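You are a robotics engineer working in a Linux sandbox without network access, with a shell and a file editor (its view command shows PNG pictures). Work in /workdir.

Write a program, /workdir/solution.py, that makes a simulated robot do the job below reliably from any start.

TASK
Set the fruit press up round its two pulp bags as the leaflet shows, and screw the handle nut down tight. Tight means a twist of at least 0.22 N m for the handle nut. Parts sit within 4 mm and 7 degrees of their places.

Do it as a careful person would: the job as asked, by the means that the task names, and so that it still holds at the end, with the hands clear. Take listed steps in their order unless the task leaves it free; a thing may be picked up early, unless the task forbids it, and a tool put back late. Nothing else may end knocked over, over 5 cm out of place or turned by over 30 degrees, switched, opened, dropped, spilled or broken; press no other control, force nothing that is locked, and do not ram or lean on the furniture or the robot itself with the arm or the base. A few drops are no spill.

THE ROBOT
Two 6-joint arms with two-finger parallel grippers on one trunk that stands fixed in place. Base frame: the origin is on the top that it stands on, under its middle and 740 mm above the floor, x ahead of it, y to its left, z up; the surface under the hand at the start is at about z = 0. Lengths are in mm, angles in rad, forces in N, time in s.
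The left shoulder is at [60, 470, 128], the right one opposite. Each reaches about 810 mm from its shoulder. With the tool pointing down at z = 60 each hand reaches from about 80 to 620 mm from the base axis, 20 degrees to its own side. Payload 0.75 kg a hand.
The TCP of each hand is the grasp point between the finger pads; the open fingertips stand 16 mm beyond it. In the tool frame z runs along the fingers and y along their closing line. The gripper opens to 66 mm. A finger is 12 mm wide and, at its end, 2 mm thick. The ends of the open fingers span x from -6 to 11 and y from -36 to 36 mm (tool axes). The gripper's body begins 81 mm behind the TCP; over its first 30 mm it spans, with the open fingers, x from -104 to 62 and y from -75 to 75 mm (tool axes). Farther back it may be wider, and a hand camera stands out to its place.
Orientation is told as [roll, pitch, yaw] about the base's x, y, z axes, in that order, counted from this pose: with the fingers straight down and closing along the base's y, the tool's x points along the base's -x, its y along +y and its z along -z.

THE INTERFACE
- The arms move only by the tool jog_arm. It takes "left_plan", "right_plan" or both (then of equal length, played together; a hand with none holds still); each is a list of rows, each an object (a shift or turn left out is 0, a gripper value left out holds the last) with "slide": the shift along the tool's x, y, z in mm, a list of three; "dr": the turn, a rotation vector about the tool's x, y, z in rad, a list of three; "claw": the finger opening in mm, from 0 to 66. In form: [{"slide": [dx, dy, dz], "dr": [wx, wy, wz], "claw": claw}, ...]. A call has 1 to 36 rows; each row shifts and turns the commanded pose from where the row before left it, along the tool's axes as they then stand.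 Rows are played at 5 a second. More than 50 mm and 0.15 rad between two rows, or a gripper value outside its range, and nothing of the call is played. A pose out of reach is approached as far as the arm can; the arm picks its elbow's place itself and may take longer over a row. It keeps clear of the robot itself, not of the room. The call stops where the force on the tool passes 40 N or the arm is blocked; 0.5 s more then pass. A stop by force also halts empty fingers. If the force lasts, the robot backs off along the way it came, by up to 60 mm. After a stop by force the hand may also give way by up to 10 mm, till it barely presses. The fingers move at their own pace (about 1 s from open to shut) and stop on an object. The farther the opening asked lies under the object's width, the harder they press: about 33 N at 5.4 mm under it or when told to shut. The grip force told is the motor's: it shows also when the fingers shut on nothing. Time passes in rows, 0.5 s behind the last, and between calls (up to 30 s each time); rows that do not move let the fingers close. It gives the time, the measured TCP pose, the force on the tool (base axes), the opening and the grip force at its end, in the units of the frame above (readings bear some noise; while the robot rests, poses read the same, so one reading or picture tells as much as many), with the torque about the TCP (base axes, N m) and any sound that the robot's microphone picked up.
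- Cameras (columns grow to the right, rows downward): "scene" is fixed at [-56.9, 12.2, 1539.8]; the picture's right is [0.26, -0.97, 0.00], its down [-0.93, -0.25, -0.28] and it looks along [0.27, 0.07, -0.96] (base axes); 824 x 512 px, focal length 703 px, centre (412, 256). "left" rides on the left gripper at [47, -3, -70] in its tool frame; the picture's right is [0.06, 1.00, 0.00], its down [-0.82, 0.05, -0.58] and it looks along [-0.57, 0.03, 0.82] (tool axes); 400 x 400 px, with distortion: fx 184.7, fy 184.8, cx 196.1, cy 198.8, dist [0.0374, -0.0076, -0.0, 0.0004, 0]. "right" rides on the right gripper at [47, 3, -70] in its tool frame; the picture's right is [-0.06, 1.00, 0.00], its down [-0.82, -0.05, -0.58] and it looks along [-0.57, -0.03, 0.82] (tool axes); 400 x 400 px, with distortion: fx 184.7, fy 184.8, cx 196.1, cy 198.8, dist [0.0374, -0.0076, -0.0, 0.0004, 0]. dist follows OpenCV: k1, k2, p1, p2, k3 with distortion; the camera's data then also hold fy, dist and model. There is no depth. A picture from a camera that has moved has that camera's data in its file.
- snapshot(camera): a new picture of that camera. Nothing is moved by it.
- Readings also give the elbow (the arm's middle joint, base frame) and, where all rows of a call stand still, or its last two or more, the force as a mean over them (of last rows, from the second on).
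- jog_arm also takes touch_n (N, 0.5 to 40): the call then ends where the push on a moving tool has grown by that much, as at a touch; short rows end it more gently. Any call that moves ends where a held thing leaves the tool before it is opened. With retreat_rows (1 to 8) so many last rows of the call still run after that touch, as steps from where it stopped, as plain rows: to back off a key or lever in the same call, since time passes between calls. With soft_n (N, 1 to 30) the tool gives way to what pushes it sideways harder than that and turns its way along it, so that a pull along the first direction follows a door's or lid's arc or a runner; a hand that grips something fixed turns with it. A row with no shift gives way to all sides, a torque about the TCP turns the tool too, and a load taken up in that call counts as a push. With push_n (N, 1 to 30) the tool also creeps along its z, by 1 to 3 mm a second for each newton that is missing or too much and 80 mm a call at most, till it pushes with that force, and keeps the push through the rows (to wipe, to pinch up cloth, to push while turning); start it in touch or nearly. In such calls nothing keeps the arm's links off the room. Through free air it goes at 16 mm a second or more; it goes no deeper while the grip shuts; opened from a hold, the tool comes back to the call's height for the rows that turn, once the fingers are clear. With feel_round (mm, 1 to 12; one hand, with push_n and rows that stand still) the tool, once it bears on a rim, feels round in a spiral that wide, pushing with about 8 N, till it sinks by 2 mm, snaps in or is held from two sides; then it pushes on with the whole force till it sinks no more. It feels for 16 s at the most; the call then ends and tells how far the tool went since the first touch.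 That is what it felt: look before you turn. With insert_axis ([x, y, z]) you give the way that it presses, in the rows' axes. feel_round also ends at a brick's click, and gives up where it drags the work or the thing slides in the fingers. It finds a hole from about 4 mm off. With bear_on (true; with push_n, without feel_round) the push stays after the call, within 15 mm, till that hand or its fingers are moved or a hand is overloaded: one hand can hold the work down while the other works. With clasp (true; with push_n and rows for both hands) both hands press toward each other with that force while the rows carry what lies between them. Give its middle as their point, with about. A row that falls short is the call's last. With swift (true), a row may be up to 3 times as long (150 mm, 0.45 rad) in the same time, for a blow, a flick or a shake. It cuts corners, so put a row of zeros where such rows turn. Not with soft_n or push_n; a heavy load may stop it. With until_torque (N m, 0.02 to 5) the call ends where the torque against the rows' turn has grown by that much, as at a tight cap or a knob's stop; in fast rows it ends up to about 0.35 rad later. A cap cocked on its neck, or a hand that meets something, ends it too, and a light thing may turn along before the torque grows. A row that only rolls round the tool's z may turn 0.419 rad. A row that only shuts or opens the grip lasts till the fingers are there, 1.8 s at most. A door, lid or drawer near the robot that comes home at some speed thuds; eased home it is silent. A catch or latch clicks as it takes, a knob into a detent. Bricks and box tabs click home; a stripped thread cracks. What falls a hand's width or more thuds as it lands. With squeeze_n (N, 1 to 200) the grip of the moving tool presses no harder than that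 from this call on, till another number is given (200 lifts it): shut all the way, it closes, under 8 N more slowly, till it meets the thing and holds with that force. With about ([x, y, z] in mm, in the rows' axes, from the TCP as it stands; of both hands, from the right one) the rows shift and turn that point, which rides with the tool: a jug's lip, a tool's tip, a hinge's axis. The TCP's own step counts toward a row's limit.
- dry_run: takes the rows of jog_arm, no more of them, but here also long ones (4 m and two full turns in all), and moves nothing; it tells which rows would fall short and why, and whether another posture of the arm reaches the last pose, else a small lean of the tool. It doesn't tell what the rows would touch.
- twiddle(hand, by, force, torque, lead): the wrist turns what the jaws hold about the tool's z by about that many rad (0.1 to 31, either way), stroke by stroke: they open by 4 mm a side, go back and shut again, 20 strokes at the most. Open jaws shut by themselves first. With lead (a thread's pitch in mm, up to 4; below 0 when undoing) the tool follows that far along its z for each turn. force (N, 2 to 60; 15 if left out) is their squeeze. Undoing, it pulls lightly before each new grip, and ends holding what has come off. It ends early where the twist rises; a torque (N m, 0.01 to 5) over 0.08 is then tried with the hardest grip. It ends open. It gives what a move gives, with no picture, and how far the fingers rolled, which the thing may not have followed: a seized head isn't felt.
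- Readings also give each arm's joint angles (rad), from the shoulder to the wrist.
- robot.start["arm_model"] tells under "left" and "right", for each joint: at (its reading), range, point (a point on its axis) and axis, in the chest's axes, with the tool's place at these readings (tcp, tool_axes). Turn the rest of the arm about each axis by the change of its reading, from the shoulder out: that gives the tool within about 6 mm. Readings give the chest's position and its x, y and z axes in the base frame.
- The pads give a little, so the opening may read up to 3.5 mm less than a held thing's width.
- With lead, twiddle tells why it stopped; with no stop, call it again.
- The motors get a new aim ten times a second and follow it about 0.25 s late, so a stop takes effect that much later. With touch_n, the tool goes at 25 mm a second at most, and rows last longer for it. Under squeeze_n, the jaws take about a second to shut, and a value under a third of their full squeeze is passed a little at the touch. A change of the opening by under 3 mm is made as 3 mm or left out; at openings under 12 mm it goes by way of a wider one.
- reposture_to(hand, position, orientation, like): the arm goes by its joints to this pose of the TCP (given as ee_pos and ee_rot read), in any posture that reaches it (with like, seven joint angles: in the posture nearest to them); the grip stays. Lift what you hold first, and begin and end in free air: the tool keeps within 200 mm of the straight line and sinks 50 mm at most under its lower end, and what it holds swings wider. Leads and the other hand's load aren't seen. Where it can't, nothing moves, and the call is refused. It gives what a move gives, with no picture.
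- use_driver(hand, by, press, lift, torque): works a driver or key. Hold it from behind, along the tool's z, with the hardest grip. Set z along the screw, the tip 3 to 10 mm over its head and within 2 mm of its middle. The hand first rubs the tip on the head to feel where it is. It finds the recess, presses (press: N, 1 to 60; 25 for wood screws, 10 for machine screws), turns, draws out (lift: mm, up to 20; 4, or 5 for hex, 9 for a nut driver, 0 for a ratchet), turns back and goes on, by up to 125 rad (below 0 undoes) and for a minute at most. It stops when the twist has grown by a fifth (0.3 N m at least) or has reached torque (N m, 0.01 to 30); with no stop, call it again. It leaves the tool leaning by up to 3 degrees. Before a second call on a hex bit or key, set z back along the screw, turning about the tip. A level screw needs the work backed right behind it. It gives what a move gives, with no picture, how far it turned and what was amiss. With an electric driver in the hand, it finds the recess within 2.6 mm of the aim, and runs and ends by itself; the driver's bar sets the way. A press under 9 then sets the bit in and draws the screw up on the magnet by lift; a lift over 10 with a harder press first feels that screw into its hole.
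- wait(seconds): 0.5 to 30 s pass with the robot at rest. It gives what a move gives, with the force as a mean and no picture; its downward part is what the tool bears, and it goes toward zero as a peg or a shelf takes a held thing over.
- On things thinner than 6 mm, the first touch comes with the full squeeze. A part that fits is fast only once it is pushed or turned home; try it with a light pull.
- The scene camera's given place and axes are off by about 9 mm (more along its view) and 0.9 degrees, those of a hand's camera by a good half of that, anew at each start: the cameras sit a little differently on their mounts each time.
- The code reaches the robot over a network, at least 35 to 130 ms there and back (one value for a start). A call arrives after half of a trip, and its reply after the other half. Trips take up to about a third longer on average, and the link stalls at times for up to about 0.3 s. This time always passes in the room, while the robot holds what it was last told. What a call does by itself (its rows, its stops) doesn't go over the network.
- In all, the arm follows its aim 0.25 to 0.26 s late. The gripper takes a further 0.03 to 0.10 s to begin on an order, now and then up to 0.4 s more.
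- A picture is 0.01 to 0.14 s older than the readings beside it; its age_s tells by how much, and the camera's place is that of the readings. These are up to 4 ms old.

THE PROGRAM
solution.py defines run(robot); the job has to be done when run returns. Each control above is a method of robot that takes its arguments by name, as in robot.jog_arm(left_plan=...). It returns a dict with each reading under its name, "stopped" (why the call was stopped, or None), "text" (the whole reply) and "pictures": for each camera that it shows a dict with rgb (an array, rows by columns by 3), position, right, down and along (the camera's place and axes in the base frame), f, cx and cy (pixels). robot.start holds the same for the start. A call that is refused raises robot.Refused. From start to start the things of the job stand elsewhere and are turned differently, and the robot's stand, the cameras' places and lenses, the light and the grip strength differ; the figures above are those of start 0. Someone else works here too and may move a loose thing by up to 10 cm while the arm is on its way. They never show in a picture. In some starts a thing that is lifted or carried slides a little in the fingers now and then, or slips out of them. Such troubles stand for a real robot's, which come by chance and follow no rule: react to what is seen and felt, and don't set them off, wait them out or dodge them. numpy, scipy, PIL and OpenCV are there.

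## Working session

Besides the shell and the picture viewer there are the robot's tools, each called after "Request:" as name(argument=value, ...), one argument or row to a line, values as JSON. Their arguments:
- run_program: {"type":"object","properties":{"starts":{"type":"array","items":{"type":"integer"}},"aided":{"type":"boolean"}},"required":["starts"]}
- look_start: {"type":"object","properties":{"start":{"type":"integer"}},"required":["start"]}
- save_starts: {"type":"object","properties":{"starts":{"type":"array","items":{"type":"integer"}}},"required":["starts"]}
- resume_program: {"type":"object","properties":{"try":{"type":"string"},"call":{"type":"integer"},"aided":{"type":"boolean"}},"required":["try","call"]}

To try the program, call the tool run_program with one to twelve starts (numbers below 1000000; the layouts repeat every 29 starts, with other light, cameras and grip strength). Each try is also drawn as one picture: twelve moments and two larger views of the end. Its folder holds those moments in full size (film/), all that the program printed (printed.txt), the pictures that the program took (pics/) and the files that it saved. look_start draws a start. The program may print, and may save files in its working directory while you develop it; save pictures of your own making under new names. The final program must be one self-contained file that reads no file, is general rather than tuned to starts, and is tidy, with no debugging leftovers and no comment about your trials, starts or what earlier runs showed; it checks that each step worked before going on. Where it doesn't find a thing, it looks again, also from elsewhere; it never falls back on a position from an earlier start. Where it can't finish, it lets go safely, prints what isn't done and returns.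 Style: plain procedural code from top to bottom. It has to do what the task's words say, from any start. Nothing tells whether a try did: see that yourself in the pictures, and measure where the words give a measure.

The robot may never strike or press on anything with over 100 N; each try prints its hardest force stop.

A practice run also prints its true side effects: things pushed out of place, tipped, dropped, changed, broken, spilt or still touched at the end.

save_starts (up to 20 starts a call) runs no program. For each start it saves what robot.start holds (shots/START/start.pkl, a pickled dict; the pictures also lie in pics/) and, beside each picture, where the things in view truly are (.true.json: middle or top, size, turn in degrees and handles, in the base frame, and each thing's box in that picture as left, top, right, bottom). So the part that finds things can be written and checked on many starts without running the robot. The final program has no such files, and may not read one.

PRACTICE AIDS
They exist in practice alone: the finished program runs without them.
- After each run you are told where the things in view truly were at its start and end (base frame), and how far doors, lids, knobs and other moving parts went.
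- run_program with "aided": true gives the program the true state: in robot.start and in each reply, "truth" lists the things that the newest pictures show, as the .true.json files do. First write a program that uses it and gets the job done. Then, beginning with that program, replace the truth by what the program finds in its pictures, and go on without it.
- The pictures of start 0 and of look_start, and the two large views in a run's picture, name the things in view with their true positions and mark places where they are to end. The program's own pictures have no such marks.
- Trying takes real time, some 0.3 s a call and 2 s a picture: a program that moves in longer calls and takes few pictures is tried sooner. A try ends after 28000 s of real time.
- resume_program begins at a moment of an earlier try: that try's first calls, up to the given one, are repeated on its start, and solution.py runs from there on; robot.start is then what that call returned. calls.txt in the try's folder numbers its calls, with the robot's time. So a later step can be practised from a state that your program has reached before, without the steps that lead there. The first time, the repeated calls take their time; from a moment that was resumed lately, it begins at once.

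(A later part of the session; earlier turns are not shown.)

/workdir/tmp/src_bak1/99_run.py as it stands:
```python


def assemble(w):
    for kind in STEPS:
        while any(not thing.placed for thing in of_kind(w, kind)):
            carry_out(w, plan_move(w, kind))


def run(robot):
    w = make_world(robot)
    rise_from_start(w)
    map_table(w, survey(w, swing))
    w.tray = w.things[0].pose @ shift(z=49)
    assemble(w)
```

```bash
cd /workdir && cat src/80_plan.py src/85_survey.py
```

```text
# ---------------------------------------------------------------- planning

PAD_CENTRE = np.array([4, 0, 9.0])
GAPE, STANDOFF, LIFT = 11.0, 70.0, 38.0
OVER_TABLE = np.array([45, 12])
ROUND = range(0, 360, 30)

# Grips for each stance of a thing: the pads' x and y, the lowest z of the fingertips, the tool's
# azimuths, the width between the pads and a price for being second best.
GRIPS = {
    "floor": [(0, 34, 7.5, [-90], 17, 0), (0, -34, 7.5, [90], 17, 0),
              (78, 0, 10, [90, -90], 5, 3), (-78, 0, 10, [90, -90], 5, 3)],
    "bag": [(0.2 - y * y / 400, y, 73, [90, -90], 41 - y * y / 200, abs(y) / 20)
            for y in (-19, 0, 19)],
    "stave": [(-1.9, 0, 96, [90, -90], 9.2, 0), (-2.5, 0, 92, [0, 180], 42, 0.5),
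              (-2.1, -12, 96, [90], 9, 3), (-2.1, 12, 96, [-90], 9, 3)],
    "hoop": [(0, y, 2, [90, -90], 11, 0) for y in (-85, 85)],
    "board": [(-5.5, y, 19, ROUND, 9.8, 0) for y in (-26, 26)],
    "block": [(x, 0, 15, [0, 180], 24, 0) for x in (-22, 0, 22)]
             + [(-28, 0, 22, [0], 24, 4), (28, 0, 22, [180], 24, 4)],
    "plate": [(0, y, 5, [90, -90], 40, abs(y) / 60) for y in (-28, -15, 0, 15, 28)],
    "washer": [(0, 0, 2, ROUND, 41, 0)],
    "nut": [(0, 0, 14, [-25, 0, 25, 155, 180, 205], 35, 0)]}
FALLEN_GRIPS = {"stave": [[(x, 0, 1, [0, 180], 42, 1)] for x in (-24, 24)]}

# In the leaflet's order. For each kind: its offset from the spindle and height over the tray, the
# turns about the spindle that give its places, and the stations on the way there, each as the
# distance outward from the place and the height above it.
STEPS = {kind: Record(offset=offset, turns=turns, stations=stations)
         for kind, offset, turns, stations in (
    ("floor", (0, 0, 0), [0], [(0, 217), (0, 12)]),
    ("bag", (31.5, 0, 6), [0, 180], [(30, 40), (0, 21)]),
    ("stave", (66.5, 0, 6), range(0, 360, 45), [(28, 34), (0, 22)]),
    ("hoop", (0, 0, 100), [0], [(0, 120), (0, 31)]),
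    ("board", (29.5, 0, 97.5), [0, 180], [(22, 48), (0, 33)]),
    ("block", (0, 26, 113.1), [0, 180], [(18, 44), (0, 29)]),
    ("plate", (0, 0, 147.1), [0], [(0, 72), (0, 60)]),
    ("washer", (0, 0, 168.9), [0], [(0, 50), (0, 38)]),
    ("nut", (0, 0, 199), [0], [(0, 20), (0, 8)]))}


def make_grips(kind, shape):
    """All ways to hold a thing: tool poses in its frame, with widths, prices and stances."""
    poses, facts = [], []
    tables = [GRIPS[kind]] + FALLEN_GRIPS.get(kind, [])
    for number, (stance, table) in enumerate(zip(stances(kind, shape), tables)):
        for x, y, lowest, azimuths, width, price in table:
            for azimuth, tilt, roll in corners(azimuths, range(0, 81, 10), (0, 180)) * DEG:
                tool = leaning(azimuth, tilt, roll)
                pad, tips = apply(tool, PAD_CENTRE)[0], apply(tool, corners((-1, 9), [0], [16]))
                poses.append(inv(stance) @ shift(x - pad[X], y - pad[Y], lowest - tips[:, Z].min()) @ tool)
                facts.append((width, price + (tilt / (50 * DEG)) ** 2, number))
    poses, (widths, prices, numbers) = np.array(poses), np.transpose(facts)
    gaps = cKDTree(shape.skin).query(apply(poses, hand_centres(widths + GAPE)),
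                                     distance_upper_bound=40)[0] - HAND[:, 3]
    free = gaps.min(1) > 1
    return Record(poses=poses[free], widths=widths[free], prices=prices[free], stances=numbers[free])


def stance_of(thing):
    """The number of the stance that is most like the way the thing rests."""
    return (stances(thing.kind, thing.shape)[:, Z, :3] @ thing.pose[Z, :3]).argmax()


def free_places(w, kind):
    """The places still open to this kind; each is a list of poses that look alike."""
    step, alike = STEPS[kind], np.arange(0, 360, max(KINDS[kind].period, 60)) * DEG
    if kind == "nut":
        alike = np.arange(0, 360, 30) * DEG
    places = [w.tray @ turn(Z, angle * DEG) @ shift(*step.offset) @ turn(Z, alike)
              for angle in step.turns]
    taken = [thing.pose[:3, 3] for thing in of_kind(w, kind) if thing.placed]
    return [place for place in places if all(norm(place[0, :3, 3] - spot) > 15 for spot in taken)]


def stations_to(w, kind, seat):
    """Where a thing pauses on its way to a seat in the press."""
    outward = unit((seat - w.tray)[:2, 3])
    return np.array([shift(*(out * outward), up) @ seat for out, up in STEPS[kind].stations])


def strain(joints):
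    """A price for postures near the ends of the joints' ranges; infinite beyond them."""
    slack = np.minimum(joints - JOINT_LOW, JOINT_HIGH - joints)
    return np.nan_to_num((3 * np.clip(1 - slack / 0.3, 0, 1) ** 2).sum(-1), nan=np.inf)


def rate(room, arm, tools, openings):
    """A price for each row of tool poses that the hand is to pass through, one after another."""
    joints = reach(arm, tools)
    prices = strain(joints).max(1)
    prices[~(abs(np.diff(joints, axis=1)).max((1, 2)) < 1.2)] = np.inf
    gaps = np.full(len(tools), FAR)
    for k in range(tools.shape[1]):
        alive = np.isfinite(prices)
        if alive.any():
            gaps[alive] = np.minimum(gaps[alive], clearance(
                room, arm, joints[alive, k], openings[alive], far=14))
            prices[gaps < 0.5] = np.inf
    return prices + 6 * np.clip(1 - gaps / 14, 0, 1) ** 3


def pick_tools(pose, grips):
    """For each grip, the tool's way: looking, nearing, gripping and lifting."""
    tools = pose @ grips
    return np.stack([tools @ shift(z=-STANDOFF), tools @ shift(z=-25), tools,
                     shift(z=LIFT) @ tools], -3)


def put_tools(stations, seat, grips):
    """For each grip, the tool's way: through the stations, to the seat and back from it."""
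    poses = [stations[0], (stations[0] + stations[-1]) / 2, stations[-1], seat]
    return np.stack([pose @ grips for pose in poses]
                    + [seat @ grips @ shift(z=-back) for back in (20, 55)], -3)


def pick_prices(w, thing):
    """The price of picking the thing up, for each arm and grip."""
    room, grips = make_room(w, [thing]), w.grips[thing.kind]
    tools = pick_tools(thing.pose, grips.poses)
    tools[grips.stances != stance_of(thing)] = np.nan
    return np.array([rate(room, arm, tools, grips.widths + GAPE) for arm in w.arms])


def put_prices(w, room, kind, place):
    """The price of putting a thing in this place, for each of its seats, each arm and each grip."""
    grips = w.grips[kind]
    return np.array([[rate(room, arm, put_tools(stations_to(w, kind, seat), seat, grips.poses),
                           grips.widths + GAPE) for arm in w.arms] for seat in place])


def cheapest(prices, count=1):
    """The indices of the lowest finite prices."""
    order = np.argsort(prices, axis=None)[:count]
    return [np.unravel_index(k, prices.shape) for k in order if np.isfinite(prices.flat[k])]


def make_move(w, thing, arm, grip, seat, final):
    grips = w.grips[thing.kind]
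    stations = stations_to(w, thing.kind, seat) if final else shift(z=OVER_TABLE) @ seat
    return Record(thing=thing, arm=w.arms[arm], grip=grips.poses[grip], width=grips.widths[grip],
                  opening=grips.widths[grip] + GAPE, seat=seat, stations=stations, final=final,
                  stance=int(grips.stances[grip]))


def free_spots(shape, stance, room):
    """Poses in which a thing could rest on the open table, and a price for each."""
    spots = corners(np.arange(130, 650, 25), np.arange(-400, 401, 25), [15])
    reach_out = norm(apply(stance, shape.skin)[:, :2], axis=1).max()
    gaps = np.min([room.query(spots + (0, 0, up), distance_upper_bound=250)[0]
                   for up in (0, 50, 100)], 0) - reach_out
    spots, gaps = spots[gaps > 18], gaps[gaps > 18]
    poses = shift(*spots.T[:2])[:, None] @ turn(Z, np.arange(0, 360, 20) * DEG) @ stance
    return poses.reshape(-1, 4, 4), np.repeat(3 * np.clip(1 - gaps / 80, 0, 1) ** 2, poses.shape[1])


def from_above(grips, stance):
    """No price for the grips that come from above in this stance, and an infinite one for others."""
    return np.where((stance @ grips.poses)[:, Z, Z] < -0.15, 0, np.inf)


def plan_regrip(w, thing, firsts, seconds, number=0):
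    """A move to a spot on the table from which the thing can be taken with a better grip.

    firsts and seconds hold the prices, by arm and grip, of taking it now and of using that grip
    later; the number is that of its stance on the spot.
    """
    room, grips = make_room(w, [thing]), w.grips[thing.kind]
    stance = stances(thing.kind, thing.shape)[number]
    spots, crowding = free_spots(thing.shape, stance, room)
    firsts = firsts + from_above(grips, stance)
    seconds = np.where(grips.stances == number, seconds, np.inf)
    legs = []
    for prices in (firsts, seconds):
        options = cheapest(prices, 10)
        totals = [prices[arm, grip] + strain(reach(w.arms[arm], spots @ grips.poses[grip]))
                  + strain(reach(w.arms[arm], spots @ grips.poses[grip] @ shift(z=-STANDOFF)))
                  for arm, grip in options]
        legs.append((options, np.reshape(totals, (len(options), len(spots)))))
    hope = crowding + sum(totals.min(0, initial=np.inf) for _, totals in legs)
    hope += np.random.default_rng(0).uniform(0, 1, len(hope))
    best, move = np.inf, None
    for (spot,) in cheapest(hope, 120):
        price, choices = crowding[spot], []
        for (options, totals), prices in zip(legs, (firsts, seconds)):
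            arm, grip = options[totals[:, spot].argmin()]
            price += prices[arm, grip] + rate(room, w.arms[arm], pick_tools(
                spots[spot], grips.poses[[grip]]), grips.widths[[grip]] + GAPE)[0]
            choices.append((arm, grip))
        if price < best:
            best, move = price, make_move(w, thing, *choices[0], spots[spot], False)
    return move


def plan_turn(w, thing):
    """A grip at a slant, whose closing turns a thing that no hand can take as it stands."""
    room, grips, skin = make_room(w, [thing]), w.grips[thing.kind], thing.shape.skin[::2]
    pivots = shift(*apply(grips.poses, PAD_CENTRE)[:, 0].T)
    best, move = np.inf, None
    for slant in (8, -8, 16, -16, 24, -24, 32, -32, 40, -40, 48, -48):
        tools = pivots @ turn(Z, slant * DEG) @ inv(pivots) @ grips.poses
        x, y, z = np.moveaxis(apply(inv(tools), skin), -1, 0)
        low, high = finger_section(z)[:2]
        between = (z < 16) & (x > low) & (x < high)
        left, right = y.min(1, where=between, initial=99), y.max(1, where=between, initial=-99)
        tools = tools @ shift(y=(left + right) / 2)
        turned = thing.pose @ tools @ inv(grips.poses)
        crowded = room.query(apply(turned, skin[::8]), distance_upper_bound=9)[0].min(1) < 5
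        barred = np.where(crowded | (abs(right - left) > WIDE_OPEN - 7), np.inf, abs(slant) / 6)
        openings = np.minimum(abs(right - left) + GAPE, WIDE_OPEN)
        prices = barred + grips.prices + [rate(room, arm, pick_tools(thing.pose, tools), openings)
                                          for arm in w.arms]
        for arm, grip in cheapest(prices):
            if prices[arm, grip] < best:
                best, move = prices[arm, grip], make_move(w, thing, arm, grip, turned[grip], False)
                move.grip, move.opening, move.stations = tools[grip], openings[grip], None
    return move


def plan_move(w, kind):
    """The next move for this kind: straight into the press if it can be, else to a new grip."""
    things = [thing for thing in of_kind(w, kind) if not thing.placed]
    places, prices = free_places(w, kind), w.grips[kind].prices
    picks = [pick_prices(w, thing) + prices for thing in things]
    room = make_room(w, [thing for thing in things if kind != "stave"])
    puts = [put_prices(w, room, kind, place) for place in places]
    direct = np.array([[(pick + put).min() for put in puts] for pick in picks])
    indirect = np.array([[pick.min() + (put + prices).min() + 5 + 10 * thing.regrips for put in puts]
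                         for thing, pick in zip(things, picks)])
    pairs = list(zip(*linear_sum_assignment(np.minimum(np.minimum(direct, indirect), 100))))
    moves = []
    for i, j in pairs:
        if direct[i, j] <= indirect[i, j]:
            for seat, arm, grip in cheapest(picks[i] + puts[j]):
                move = make_move(w, things[i], arm, grip, places[j][seat], True)
                moves.append((direct[i, j] - move.width / 10, move))
    if moves:
        return min(moves, key=lambda item: item[0])[1]
    for i, j in sorted(pairs, key=lambda pair: indirect[pair]):
        move = plan_regrip(w, things[i], picks[i], puts[j].min(0) + prices)
        if not move and stance_of(things[i]):
            raising = np.where(w.grips[kind].poses[:, Z, Z] < -0.6, [prices, prices], np.inf)
            move = plan_regrip(w, things[i], picks[i], raising, stance_of(things[i]))
        if move:
            return move
    for thing in sorted(things, key=lambda thing: thing.regrips):
        move = plan_turn(w, thing)
        if move:
            return move
    raise RuntimeError(f"no way to bring a {kind} to its place")


def holder_postures(move):
    """The postures that the working arm passes through as it picks the thing up and puts it down."""
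    tools = pick_tools(move.thing.pose, move.grip)
    if move.stations is not None:
        tools = np.vstack([tools, put_tools(move.stations, move.seat, move.grip)])
    return solve_joints(move.arm, tools)


def cameras_on(arm, target, distances, tilts):
    """Postures from which the arm's camera has the target in its picture, above the fingers."""
    azimuth, tilt, roll, distance = np.array([(a * DEG, t * DEG, r * DEG, d) for a in range(0, 360, 20)
                                              for t in tilts for r in (0, 90, 180, 270)
                                              for d in distances]).T
    joints = reach(arm, shift(*target) @ leaning(azimuth, tilt, roll)
                   @ shift(*(np.outer((0.26, 0, -0.97), distance) - arm.mount[:3, 3:])))
    return joints[strain(joints) < 2.5]


def visible_share(w, arms, points, scene):
    """How many of the points the first arm's camera would see, with the arms standing so."""
    view = Record(arm=arms[0], lens=arms[0].lens,
                  pose=tool_pose(arms[0], arms[0].joints) @ arms[0].mount)
    view.near = robot_depth(Record(arms=arms), view, (400, 400))
    points = apply(inv(view.pose), points)
    return (in_sight(view, points)[1] & ~hidden(view, points, scene)).mean()


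def posed(arm, joints, opening):
    return Record(**{**vars(arm), "joints": joints, "opening": opening})


def plan_view(w, arm, other, room, scene, points, taken, lowest=0):
    """A posture from which the arm's camera sees the points well, and not from the places taken."""
    target = points.mean(0)
    joints = np.vstack([arm.joints, cameras_on(arm, target, (170, 220, 280, 350), (25, 42, 58, 72))])
    tools = tool_pose(arm, joints)
    rays = target - (tools @ arm.mount)[:, :3, 3]
    sameness = sum(np.abs(unit(rays) @ unit(target - place)) ** (2 * len(taken)) for place in taken)
    gaps = clearance(room, arm, joints, WIDE_OPEN, far=45)
    prices = (strain(joints) + norm(rays, axis=1) / 90 + 2.5 * sameness
              + np.where((gaps > 20) & (tools[:, Z, 3] > lowest), (45 - gaps) / 20, np.inf)
              + np.sqrt(norm((joints - arm.joints) * JOINT_LEVERS, axis=1) / 700))
    best, choice = np.inf, None
    for (k,) in cheapest(prices, 60):
        if prices[k] < best:
            share = visible_share(w, [posed(arm, joints[k], WIDE_OPEN), other], points, scene)
            if prices[k] + 7 * (1 - share) < best and share > 0.1:
                best, choice = prices[k] + 7 * (1 - share), joints[k]
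    return choice


def plan_watch(w, move):
    """A posture from which the free hand's camera sees the thing arrive, from another side."""
    skin = move.thing.shape.skin[::len(move.thing.shape.skin) // 60]
    postures = holder_postures(move)
    holder = posed(move.arm, postures[-4], move.width)
    room = make_room(w, extra=[arm_skin(holder, postures, move.opening), *apply(move.stations, skin)])
    return plan_view(w, other_arm(w, move.arm), holder, room,
                     [thing for thing in w.things if thing is not move.thing],
                     apply(move.stations[[0, -1, -1]], skin).reshape(-1, 3),
                     [(tool_pose(holder, holder.joints) @ holder.mount)[:3, 3]])


# ---------------------------------------------------------------- getting to know the table

# Tool poses of the left arm for the survey: x, y, z, azimuth, tilt, roll; the right one mirrors them.
SURVEY = [(250, 250, 340, -45, 40, 150), (470, 220, 340, -60, 45, 130), (620, 300, 340, -40, 55, 180),
          (600, 410, 340, 0, 50, 160), (430, 410, 340, 20, 25, 110), (240, 130, 340, -90, 45, 90),
          (300, 410, 340, -30, 0, 0), (330, 200, 330, -70, 55, 0), (330, 400, 340, -100, 40, -60),
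          (250, 330, 340, -20, 20, -100), (400, 330, 340, 0, 45, -140)]


def make_world(robot):
    w = Record(robot=robot, things=[], arms=[], fixtures=fixtures(), tray=None,
               shapes={kind: entry.make() for kind, entry in KINDS.items()})
    w.grips = {kind: make_grips(kind, w.shapes[kind]) for kind in GRIPS}
    for name, sense in (("left", -1), ("right", 1)):
        picture, stand = robot.start["pictures"][name], shift(60, -470.0 * sense, 128)
        arm = Record(name=name, sense=sense, stand=stand, offsets=np.zeros(6), errors=np.zeros(18),
                     lead=np.zeros(6), load=None, white=np.array([128, 120, 108.0]))
        arm.lens = Record(fx=picture["f"], fy=picture["fy"], cx=picture["cx"], cy=picture["cy"],
                          k1=picture["dist"][0], k2=picture["dist"][1])
        arm.told = Record(sense=sense, stand=stand, offsets=np.zeros(6),
                          mount=inv(tool_reading(robot.start, arm)) @ camera_pose(picture))
        arm.mount = mount_from_fingers(arm, picture["rgb"], robot.start[name + "_grip_width"])
        w.arms.append(arm)
    take_readings(w, robot.start)
    return w


def swing(w, arm, goal):
    """Moves the joints straight to the goal; for use high above the table."""
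    drive(w, arm, np.linspace(arm.joints, goal, 30)[1:], 44)


def rise_from_start(w):
    for arm in w.arms:
        outward = unit((arm.tool - arm.stand)[:3, 3] * (1, 1, 0))
        lean = step_pose(np.r_[0, 0, 0, np.cross(outward, (0, 0, 25 * DEG)) @ arm.tool[:3, :3]])
        glide(w, arm, shift(z=max(0, 335 - arm.tool[Z, 3])) @ arm.tool @ lean, 25)
    swing(w, w.arms[1], PARKED)


def survey(w, move, swerve=0):
    """Pictures of the whole table from both hands."""
    views = []
    for arm in w.arms:
        move(w, other_arm(w, arm), PARKED)
        room, side = room_round(w, arm), -arm.sense
        for x, y, z, azimuth, tilt, roll in SURVEY:
            tool = shift(x, side * y, z) @ leaning(*np.array([
                side * (azimuth + swerve), tilt, side * roll]) * DEG)
            goal = np.clip(solve_joints(arm, tool), JOINT_LOW + 0.06, JOINT_HIGH - 0.06)
            if move is swing or clearance(room, arm, goal, arm.opening) > 20:
                move(w, arm, goal)
                views.append(look(w, arm))
    return views


def look_round(w, points, lowest, scene):
    """Pictures of these points from several sides, by the hands that can come near them."""
    views, target = [], points.mean(0)
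    for arm in sorted(w.arms, key=lambda arm: -norm(arm.stand[:3, 3] - target)):
        other = other_arm(w, arm)
        travel(w, other, PARKED, WIDE_OPEN)
        for _ in range(3 if norm(arm.stand[:3, 3] - target) > 600 else 4):
            vantage = plan_view(w, arm, other, room_round(w, arm), scene, points,
                                [view.pose[:3, 3] for view in views], lowest)
            if vantage is not None:
                travel(w, arm, vantage, WIDE_OPEN)
                views.append(look(w, arm))
    return views


def look_closely(w, thing):
    """Makes sure which way round a thing rests."""
    points = apply(thing.pose, thing.shape.skin[::len(thing.shape.skin) // 60])
    views = look_round(w, points, 60, [item for item in w.things if item is not thing])
    refit(w, views, thing, look_alikes(w, thing.kind, thing.pose))


def find_again(w, spot):
    """Looks round a spot, and then over the whole table, until no thing is missing."""
    known = list(w.things)
    if spot is not None:
        points = np.vstack([circle(radius, 25, 12, spot[:2]) for radius in (30, 70, 110)])
        area = [(at - 190, at + 190) for at in spot[:2]]
        update_map(w, look_round(w, points, 165, w.things), area)
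    for swerve in (20, -20, 0):
        if missing(w):
            update_map(w, survey(w, travel, swerve), WHOLE_TABLE)
    for thing in loose_things(w):
        if not upright(thing.pose) and not any(thing is item for item in known):
            look_closely(w, thing)
```

```bash
cd /workdir && cat src/90_handle.py src/99_run.py
```

```text
# ---------------------------------------------------------------- picking and placing

SQUEEZE = {"bag": 15}
IN_HAND_DOUBT = spread(2.5, 1, 2.5, 1.5, 3, 1.5)
FIXED_DOUBT = spread(0.15, 0.15, 0.15, 0.05, 0.05, 0.1)
SEATED_DOUBT = spread(0.4, 0.4, 0.3, 0.3, 0.3, 0.4)


def make_way(w, move):
    """Parks the free arm if it stands where the working one has to go."""
    other = other_arm(w, move.arm)
    swept = cKDTree(arm_skin(move.arm, holder_postures(move), move.opening))
    if clearance(swept, other, other.joints, other.opening) < 19:
        travel(w, other, PARKED)


def locate(w, arm, thing):
    """Finds the thing afresh in a picture from the hand that is about to take it."""
    view, expected = look(w, arm), thing.pose
    trials = [make_thing(w, thing.kind, pose, resting_doubt(pose, 4, 5, 0.7))
              for pose in (look_alikes(w, thing.kind, expected) if upright(expected) else [expected])]
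    others = [item for item in w.things if item is not thing]
    for trial in trials:
        for spans in ((8, 5), (3, 2)):
            adjust([view], [trial], others + [trial], spans, free_views=False)
        trial.merit = trial.support * filling([view], trial, others)[0]
    if trials[0].merit < max(0.25, max(trial.merit for trial in trials) - 0.15):
        w.things = others
        raise RuntimeError(f"a {thing.kind} is no longer as it was")
    thing.pose, thing.support, thing.merit = trials[0].pose, trials[0].support, trials[0].merit


def take_hold(w, move):
    """Looks at the thing from close by, goes in and shuts the fingers on it."""
    arm, thing = move.arm, move.thing
    locate(w, arm, thing)
    tool = thing.pose @ move.grip
    glide(w, arm, tool @ shift(z=-min(32, 12 + move.width)), 14)
    glide(w, arm, tool, 7)
    settle(w, arm, tool, 1.2)
    set_fingers(w, arm, 0, squeeze_n=SQUEEZE.get(thing.kind, 200))


def let_go(w, arm, opening):
    if arm.load:
        arm.load.held, arm.load = False, None
    set_fingers(w, arm, opening)
    glide(w, arm, arm.tool @ shift(z=-55), 9)


def pick(w, move):
    arm, thing = move.arm, move.thing
    take_hold(w, move)
    if not move.width - 6 < arm.opening < move.width + 3:
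        let_go(w, arm, move.opening)
        raise RuntimeError(f"the grip on a {thing.kind} missed")
    thing.held, arm.load, arm.grip, arm.held_width = True, thing, inv(move.grip), arm.opening
    lifted = shift(z=LIFT) @ arm.tool
    glide(w, arm, lifted, 8)
    settle(w, arm, lifted, 4)


def press_parts(w):
    """The base and all that is in the press, as fixed marks for the cameras."""
    marks = [thing for thing in w.things if thing.kind == "base" or thing.placed]
    for thing in marks:
        thing.doubt = FIXED_DOUBT if thing.kind == "base" else SEATED_DOUBT
    return marks + [make_thing(w, "spindle", marks[0].pose, FIXED_DOUBT)]


def fit_to_press(w, views, thing, span, carrier=None):
    """Fits the thing in views that are themselves fitted to the press."""
    marks = press_parts(w)
    poses = [mark.pose for mark in marks]
    for spans in ((span, 0.6 * span), (2.5, 2)):
        adjust(views, [thing] + marks, w.things, spans, carrier)
        for mark, pose in zip(marks, poses):
            mark.pose = pose


def measure_load(w, arm, watcher, span):
    """Measures how the load sits in the fingers, against the press."""
    views = [look(w, camera) for camera in (arm, watcher) if camera]
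    thing, axes = arm.load, inv(arm.grip) @ shift(*PAD_CENTRE)
    thing.doubt = twists(axes) @ IN_HAND_DOUBT
    fit_to_press(w, views, thing, span, views[0])
    arm.grip = inv(arm.tool) @ thing.pose


def foot_points(arm):
    shape = arm.load.shape
    return apply(arm.grip, corners(*np.c_[shape.low, shape.high][:2] * 0.8, [0]))


def bring_over(w, move, station, watcher):
    """Holds the load at the station, as the cameras see it."""
    arm = move.arm
    for attempt in range(3):
        settle(w, arm, station @ inv(arm.grip), 1.5, foot_points(arm))
        measure_load(w, arm, watcher, 5)
        if misfit(arm.tool, station @ inv(arm.grip), foot_points(arm)) < 3:
            break
    settle(w, arm, station @ inv(arm.grip), 0.9, foot_points(arm))


def height_over(thing, seat):
    return thing.pose[Z, 3] - seat[Z, 3]


def jiggle(w, arm):
    """Shakes the load a little sideways and about its upright, to let it drop into its place."""
    pose, phase = arm.load.pose, np.linspace(0, 1, 34)[1:]
    swell = np.sin(np.pi * phase) ** 0.7
    poses = (shift(*(5 * swell * [np.cos(8 * np.pi * phase), np.sin(8 * np.pi * phase)])) @ pose
             @ turn(Z, 2.5 * DEG * swell * np.sin(5 * np.pi * phase)))
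    drive(w, arm, solve_joints(arm, poses @ inv(arm.grip)), 5)


def lower(w, arm, seat):
    """Lowers the load to its seat in short steps; tells whether it got there."""
    owed, jiggles = 0.0, 0
    while height_over(arm.load, seat) > 0.3:
        height = height_over(arm.load, seat)
        if owed > 4 and height < 2.5:
            break
        if owed > 6:
            if jiggles == 2:
                return False
            jiggles, step = jiggles + 1, 0
            jiggle(w, arm)
        else:
            step = min(height + 1.5, 9, 9 - owed)
            glide(w, arm, shift(z=-step) @ arm.tool, 3)
        owed = max(0, owed + step - height + height_over(arm.load, seat))
    return True


def put(w, move, watcher):
    arm = move.arm
    travel(w, arm, solve_joints(arm, move.stations[0] @ inv(arm.grip)))
    measure_load(w, arm, watcher, 10)
    settle(w, arm, move.stations[0] @ inv(arm.grip), 2 if move.final else 6, foot_points(arm))
    for attempt in range(4):
        glide(w, arm, move.stations[-1] @ inv(arm.grip), 6)
        bring_over(w, move, move.stations[-1], watcher)
        if lower(w, arm, move.seat):
            return let_go(w, arm, move.opening)
    raise RuntimeError(f"a {move.thing.kind} does not go down into its place")


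def check_seat(w, move):
    """Looks whether the thing sits in its place, and marks it as placed if so."""
    thing = move.thing
    thing.doubt = spread(1.5, 1.5, 1.5, 2, 2, 2)
    fit_to_press(w, [look(w, arm) for arm in w.arms], thing, 6)
    error = pose_step(inv(move.seat) @ thing.pose)
    thing.placed = thing.support > 0.3 and norm(error[:3]) < 3.5 and norm(error[3:]) < 6 * DEG
    if not thing.placed:
        raise RuntimeError(f"a {thing.kind} does not sit right")


def carry_out(w, move):
    arm, thing, watcher = move.arm, move.thing, None
    make_way(w, move)
    travel(w, arm, holder_postures(move)[0], move.opening)
    if move.stations is None:
        take_hold(w, move)
        let_go(w, arm, move.opening)
        thing.pose = move.seat
        return
    vantage = plan_watch(w, move) if move.final else None
    if vantage is not None:
        watcher = other_arm(w, arm)
        travel(w, watcher, vantage, WIDE_OPEN)
    pick(w, move)
    put(w, move, watcher)
    if move.final:
        check_seat(w, move)
    else:
        thing.pose, thing.regrips = move.seat, thing.regrips + 1


def set_aside(w, move):
    """Takes a load that has not found its place back to the table."""
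    arm, thing = move.arm, move.thing
    if move.final and norm(thing.pose[:2, 3] - move.seat[:2, 3]) < 15:
        for station in move.stations[::-1]:
            if height_over(thing, station) < 0:
                glide(w, arm, station @ inv(arm.grip), 5)
    room, grips = room_round(w, arm), inv(arm.grip)[None]
    spots, prices = free_spots(thing.shape, stances(thing.kind, thing.shape)[move.stance], room)
    prices = prices + strain(reach(arm, spots @ grips)) + norm((spots - thing.pose)[:, :3, 3], axis=1) / 300
    for (spot,) in cheapest(prices, 200):
        if rate(room, arm, pick_tools(spots[spot], grips), np.array([move.opening]))[0] < 5:
            move.seat, move.stations, move.final = spots[spot], shift(z=OVER_TABLE) @ spots[spot], False
            return put(w, move, None)
    raise RuntimeError(f"no room to set a {thing.kind} down")


def recover(w, move):
    """Gets the hand free after a mishap, and finds out how things stand where it happened."""
    arm, spot = move.arm, middle_of(move.thing)
    if arm.load:
        set_aside(w, move)
    elif clearance(make_room(w), arm, arm.joints, arm.opening) < 12:
        let_go(w, arm, max(arm.opening, move.opening))
    find_again(w, spot)


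def next_kind(w):
    """The first kind in the leaflet's order that is not all in place."""
    for kind in STEPS:
        if sum(thing.placed for thing in of_kind(w, kind)) < KINDS[kind].count:
            return kind
    return None


def assemble(w):
    mishaps, move = 0, None
    while next_kind(w):
        try:
            if move:
                recover(w, move)
            move = None
            if next_kind(w) in missing(w):
                raise RuntimeError(f"a {next_kind(w)} is not to be found")
            move = plan_move(w, next_kind(w))
            carry_out(w, move)
            move = None
        except RuntimeError as mishap:
            mishaps += 1
            if move is None or mishaps > 10:
                raise
            print(f"Trying again: {mishap}.")


def run(robot):
    w = make_world(robot)
    rise_from_start(w)
    map_table(w, survey(w, swing))
    w.tray = of_kind(w, "base")[0].pose @ shift(z=49)
    find_again(w, None)
    assemble(w)
```

```bash
cd /workdir && cat src/40_vision.py
```

```text
# ---------------------------------------------------------------- pictures

# Hue (degrees), hue tolerance and the least and most saturation, in log(R/G), log(B/G).
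TINTS = {"red": (-5, 22, 0.25, 9), "purple": (42, 26, 0.25, 9), "green": (-150, 45, 0.15, 9),
         "wood": (-60, 20, 0.2, 0.9), "brass": (-77, 13, 0.6, 9)}
JOINT_DOUBT = np.array([0.9, 0.45, 0.35, 2.5, 2, 2.5]) * DEG
MOUNT_DOUBT = spread(0.4, 0.4, 0.4, 0.2, 0.2, 0.2)
STAND_DOUBT = spread(5.5, 2.5, 0.4, 0.3, 0.3, 0.1)
ARM_PLAY = spread(0.7, 0.7, 0.7, 0.15, 0.15, 0.15)


def ramp(value, width):
    return np.clip(0.5 + value / width, 0, 1)


def likeness(colours, rgb, white):
    """How well pixels match each named colour, from 0 to 1; white is the bare table's colour."""
    level = (rgb + 6) / (white + 6)
    red, blue = np.log(level[..., 0] / level[..., 1]), np.log(level[..., 2] / level[..., 1])
    hue, strength = np.arctan2(blue, red), np.hypot(red, blue)
    plain = ramp(0.3 - strength, 0.2)
    matches = []
    for colour in colours:
        if colour in TINTS:
            middle, tolerance, least, most = TINTS[colour]
            match = (ramp(tolerance - abs(wrap(hue - middle * DEG)) / DEG, 12)
                     * ramp(strength - least, least * 0.7) * ramp(most - strength, 0.4))
        elif colour == "dark":
            match = plain * ramp(0.62 - level[..., 1], 0.25)
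        elif colour == "pale":
            match = plain * ramp(level[..., 1] - 1.1, 0.2)
        else:
            match = plain
        if colour == "wood":
            glaring = ramp(rgb[..., 0] - 242, 12) * ramp(-blue - 0.1, 0.1) * ramp(0.3 - red, 0.1)
            match = np.maximum(match, glaring)
        if colour == "brass":
            match = np.maximum(match, ramp(rgb[..., :2].min(-1) - 222, 30) * ramp(-blue, 0.1))
        matches.append(match)
    return matches


def camera_pose(picture):
    pose = shift(*picture["position"])
    axes = np.array([picture["right"], picture["down"], picture["along"]]).T
    pose[:3, :3] = Rotation.from_matrix(axes).as_matrix()
    return pose


def project(lens, points):
    """Pixels of points given in the camera's frame."""
    depth = np.maximum(points[..., Z], 1)
    x, y = points[..., X] / depth, points[..., Y] / depth
    square = np.minimum(x * x + y * y, 3)
    gain = 1 + square * (lens.k1 + square * lens.k2)
    return np.stack([x * gain * lens.fx + lens.cx, y * gain * lens.fy + lens.cy], -1)


def sample(image, pixels):
    pixels = pixels.astype(np.float32)
    return cv2.remap(image, pixels[..., 0], pixels[..., 1], cv2.INTER_LINEAR,
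                     borderMode=cv2.BORDER_REPLICATE)


def in_sight(view, points):
    """Pixels of points in the camera's frame, and which are in the picture, clear of the robot."""
    pixels = project(view.lens, points)
    height, width = view.near.shape
    inside = ((pixels[..., 0] > 3) & (pixels[..., 0] < width - 4)
              & (pixels[..., 1] > 3) & (pixels[..., 1] < height - 4) & (points[..., Z] > 8))
    index = np.where(inside[..., None], pixels + 0.5, 0).astype(int)
    return pixels, inside & (points[..., Z] < view.near[index[..., 1], index[..., 0]])


def robot_depth(w, view, size):
    """For each pixel, the depth from which the robot itself is in the way."""
    near = np.full(size, 5000, np.int16)
    pieces = [(piece, arm is view.arm) for arm in w.arms for piece in
              arm_pieces(arm, arm.joints, arm.opening)[len(HAND_BOXES) * (arm is view.arm):]]
    seen = [(apply(inv(view.pose), piece), own) for piece, own in pieces]
    for points, own in sorted(seen, key=lambda item: -item[0][:, Z].min()):
        chords = np.linspace(points[:, None], points[None], 7).reshape(-1, 3)
        chords = chords[chords[:, Z] > 3]
        if len(chords):
            hull = cv2.convexHull(np.clip(project(view.lens, chords), -2000, 2000).astype(np.int32))
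            depth = int(chords[:, Z].min())
            cv2.fillConvexPoly(near, hull, depth)
            cv2.polylines(near, [hull], True, depth, 5 if own else 3)
    return near


def make_view(w, arm, picture):
    joints = solve_joints(arm.told, camera_pose(picture) @ inv(arm.told.mount))
    view = Record(arm=arm, lens=arm.lens, joints=joints, pose=tool_pose(arm, joints) @ arm.mount,
                  rgb=cv2.GaussianBlur(np.asarray(picture["rgb"], np.uint8), (0, 0), 0.6))
    view.near = robot_depth(w, view, view.rgb.shape[:2])
    spots = corners(np.arange(20, 700, 10), np.arange(-520, 520, 10), [0])
    pixels, clear = in_sight(view, apply(inv(view.pose), spots))
    view.table = view.rgb[tuple(pixels[clear].astype(int).T[::-1])].astype(np.float32)
    view.white = table_colour(view)
    return view


def table_colour(view):
    """The colour of the bare table in this picture."""
    bare = view.table[likeness(["grey"], view.table, view.arm.white)[0] > 0.5]
    return np.median(bare, 0) if len(bare) > 100 else view.arm.white


def balance_white(w, views):
    for arm in w.arms:
        arm.white = np.median(np.vstack([view.table for view in views if view.arm is arm]), 0)
    for view in views:
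        view.white = table_colour(view)


def mount_from_fingers(arm, rgb, opening):
    """Where the camera truly sits on the hand, from the outline of the fingers in its picture."""
    sides = [((9.07, 1.44, 15.77), (17.26, 19.04, -25), 1, np.linspace(0.06, 0.8, 14)),
             ((-0.96, 0.04, 15.77), (-15.49, 4.02, -25), -1, np.linspace(0.06, 0.8, 14)),
             ((9.07, 0.04, 15.77), (-0.96, 0.04, 15.77), -1, np.linspace(0.25, 0.75, 4))]
    points, runs = [], []
    for finger in (1, -1):
        for start, end, sense, shares in sides:
            start, end = (np.array([start, end]) + (0, opening / 2, 0)) * (1, finger, 1)
            points += [start + share * (end - start) for share in shares]
            runs += [sense * finger * unit(end - start)] * len(shares)
    points, ahead = (apply(inv(arm.told.mount), np.add(points, k * np.array(runs))) for k in (0, 1))
    across = unit(project(arm.lens, ahead) - project(arm.lens, points))[:, ::-1] * (-1, 1)
    bright = cv2.GaussianBlur(np.asarray(rgb, np.float32).max(2), (0, 0), 0.8)
    offset = np.zeros(3)
    for pitch, count, gap, ceiling in ((1.2, 13, 2, 110), (0.4, 4, 1, 255), (0.1, 4, 1, 255)):
        trials = offset + pitch * corners(*[range(-count, count + 1)] * 3)
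        pixels = project(arm.lens, points - trials[:, None])
        image = np.minimum(bright, ceiling)
        contrast = sample(image, pixels - gap * across) - sample(image, pixels + gap * across)
        offset = trials[contrast.mean(1).argmax()]
    return arm.told.mount @ shift(*offset)


# ---------------------------------------------------------------- fitting shapes to pictures

def covered(points, triangles):
    """Which points lie behind one of the triangles, all in the camera's frame."""
    a, b, c = triangles.astype(np.float32).swapaxes(0, 1)
    normal = np.cross(b - a, c - a)
    height = (normal * a).sum(1)
    a, b, c, normal, height = (part[height < 0] for part in (a, b, c, normal, height))
    points = (points - 0.8 * unit(points)).astype(np.float32)
    hit = points @ normal.T < height
    for u, v in ((a, b), (b, c), (c, a)):
        hit &= points @ np.cross(u, v).T <= 0
    return hit.any(1)


def hidden(view, points, scene):
    """Which points, in the camera's frame, lie behind a thing of the scene."""
    behind = np.zeros(len(points), bool)
    rays, to_camera = unit(points), inv(view.pose)
    for thing in scene:
        seen = to_camera @ thing.pose
        middle = apply(seen, thing.shape.middle)[0]
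        close = ~behind & (middle @ middle - (rays @ middle) ** 2 < thing.shape.radius ** 2)
        if close.any():
            behind[close] = covered(points[close], apply(seen, thing.shape.triangles))
    return behind


def edge_points(view, thing, scene):
    """Points on the thing's edges that the view should show, in the thing's own frame."""
    seen = inv(view.pose) @ thing.pose
    start, end, one, other = thing.shape.edges.swapaxes(0, 1)
    toward = inv(seen)[:3, 3] - start
    front, also = (toward * one).sum(1) > 0, (toward * other).sum(1) > 0
    chosen = np.flatnonzero((front != also) | (thing.shape.sharp & front & also))
    a, b = (project(view.lens, apply(seen, ends[chosen])) for ends in (start, end))
    lengths = np.minimum(norm(a - b, axis=1), 400) / 3
    marks = np.arange(0.5, lengths.sum())
    slot = np.searchsorted(np.cumsum(lengths), marks)
    edge = chosen[slot]
    run = (end - start)[edge]
    points = end[edge] - run * ((np.cumsum(lengths)[slot] - marks) / lengths[slot])[:, None]
    outward = (np.cross(run, toward[edge]) * (one + other)[edge]).sum(1)
    run = unit(run) * np.where(outward < 0, -1, 1)[:, None]
    clear = in_sight(view, apply(seen, points))[1]
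    clear[clear] = ~hidden(view, apply(seen, points[clear]), scene)
    points, run, edge = points[clear], run[clear], edge[clear]
    rays = unit(apply(seen, points))
    beside = 2000 * (rays + 0.012 * unit(np.cross(rays, run @ seen[:3, :3].T)))
    alike = [item for item in scene if item.shape.colour == thing.shape.colour]
    stark = (front != also)[edge] & ~hidden(view, beside, alike) & (thing.shape.colour != "grey")
    return Record(view=view, thing=thing, points=points, runs=run, stark=stark,
                  drawn=thing.shape.drawn[edge])


def find_edges(pair, span):
    """Looks for edges up to span pixels to either side of where the pair's points should be."""
    view, seen = pair.view, inv(pair.view.pose) @ pair.thing.pose
    points = apply(seen, pair.points)
    pixels = project(view.lens, points)
    along = unit(project(view.lens, apply(seen, pair.points + 0.05 * pair.runs)) - pixels)
    across = along[:, ::-1] * (-1, 1)
    pitch = 1.0 if span > 4 else 0.5
    offsets = np.arange(-span - 3, span + 3.01, pitch)
    line = pixels[:, None] + offsets[:, None] * across[:, None]
    profile = sum(sample(view.rgb, line + k * along[:, None]) / np.float32(3) for k in (-1.2, 0, 1.2))
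    match = likeness([pair.thing.shape.colour], profile, view.white)[0]
    far, close = int(2 / pitch), int(1 / pitch)
    slope = norm(profile[:, 2:] - profile[:, :-2], axis=2) / (3.46 * pitch)
    index = np.arange(far + close, len(offsets) - far - close)
    before, peak, after = slope[:, index - 2], slope[:, index - 1], slope[:, index]
    inner, outer = match[:, index - far], match[:, index + far]
    fitting = np.where(pair.stark[:, None], inner * (1 - 0.8 * outer), 0.6 * inner * (1 + outer) / 2)
    fitting = np.where(pair.drawn[:, None], 0.6 * np.maximum(inner, outer), fitting)
    worth = (peak > before) * (peak >= after) * ramp(peak - 5, 7) * (0.04 + 0.96 * fitting)
    place = offsets[index] + pitch * (before - after) / np.minimum(
        2 * (before + after) - 4 * peak, -1e-6)
    best = np.argsort(-worth, 1)[:, :5]
    pair.offsets, pair.worth = (np.take_along_axis(part, best, 1) for part in (place, worth))
    gradient = np.stack([((project(view.lens, points + 0.01 * axis) - pixels) * across).sum(1)
                         for axis in np.eye(3)], 1) @ view.pose[:3, :3].T * 100
    pair.rates = np.c_[gradient, np.cross(apply(view.pose, points), gradient)]
    pair.noise = np.hypot(0.45, 0.3 * norm(gradient, axis=1))


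def calibration_twists(view):
    """How one standard error in each joint, the camera's mount and the arm's stand moves a view."""
    arm = view.arm
    return np.c_[joint_twists(arm, view.joints) * JOINT_DOUBT,
                 twists(view.pose @ inv(arm.mount)) @ MOUNT_DOUBT, twists(arm.stand) @ STAND_DOUBT]


def adjust(views, things, scene, spans, carrier=None, free_views=True, calibrate=False):
    """Moves views and things, each within its doubt, till their edges lie on the pictures' edges.

    A held thing moves with the carrier's view. Each thing is told its support: the share of its
    edge points that found an edge. Returns the unknowns, in standard errors, by their owners.
    """
    causes = {id(view): {id(view): twists(view.pose @ inv(view.arm.mount)) @ ARM_PLAY}
              if free_views else {} for view in views}
    if calibrate:
        for view in views:
            causes[id(view)][view.arm.name] = calibration_twists(view)
    for thing in things:
        causes[id(thing)] = {id(thing): twists(thing.pose) @ thing.doubt}
        if thing.held:
            causes[id(thing)].update(causes[id(carrier)])
    widths = {key: block.shape[1] for cause in causes.values() for key, block in cause.items()}
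    slots = {key: slice(end - widths[key], end)
             for key, end in zip(widths, np.cumsum(list(widths.values())))}
    size = sum(widths.values())
    basis = {owner: np.zeros((6, size)) for owner in causes}
    for owner, cause in causes.items():
        for key, block in cause.items():
            basis[owner][:, slots[key]] = block
    origins = [(item, item.pose) for item in views + things]
    pairs = [edge_points(view, thing, scene) for view in views for thing in things]
    pairs = [pair for pair in pairs if len(pair.points) >= 6]
    unknowns, earlier = np.zeros(size), np.zeros(size)
    if calibrate:
        for view in views:
            earlier[slots[view.arm.name]] = view.arm.errors
    for span in spans:
        for pair in pairs:
            find_edges(pair, span)
        before = unknowns
        for blur in np.geomspace(span / 2, max(span / 5, 0.5), 4):
            information, pull = np.eye(size), -unknowns - earlier
            for pair in pairs:
                lever = basis[id(pair.thing)] - basis[id(pair.view)]
                used = np.flatnonzero(lever.any(0))
                miss = pair.offsets - (pair.rates @ (lever @ (unknowns - before)))[:, None]
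                votes = pair.worth * np.exp(-0.5 * (miss / np.maximum(blur, pair.noise)[:, None]) ** 2)
                total = votes.sum(1)
                weight = min(1, 80 / len(total)) / (total + 0.3) / np.maximum(blur, pair.noise) ** 2
                stiffness = pair.rates.T @ (pair.rates * (weight * total)[:, None])
                information[np.ix_(used, used)] += lever[:, used].T @ stiffness @ lever[:, used]
                pull += lever.T @ (pair.rates.T @ (weight * (votes * miss).sum(1)))
                pair.support = np.minimum(votes.max(1) / 0.5, 1)
            unknowns = unknowns + np.linalg.solve(information, pull)
        for item, origin in origins:
            item.pose = origin @ step_pose(np.linalg.solve(twists(origin), basis[id(item)] @ unknowns))
    for item, _ in origins:
        support = np.concatenate([[0]] + [pair.support for pair in pairs
                                          if item is pair.thing or item is pair.view])
        item.support, item.points_seen = support.mean(), len(support) - 1
    return Record(unknowns=unknowns, slots=slots, covariance=inv(information), pairs=pairs)
```

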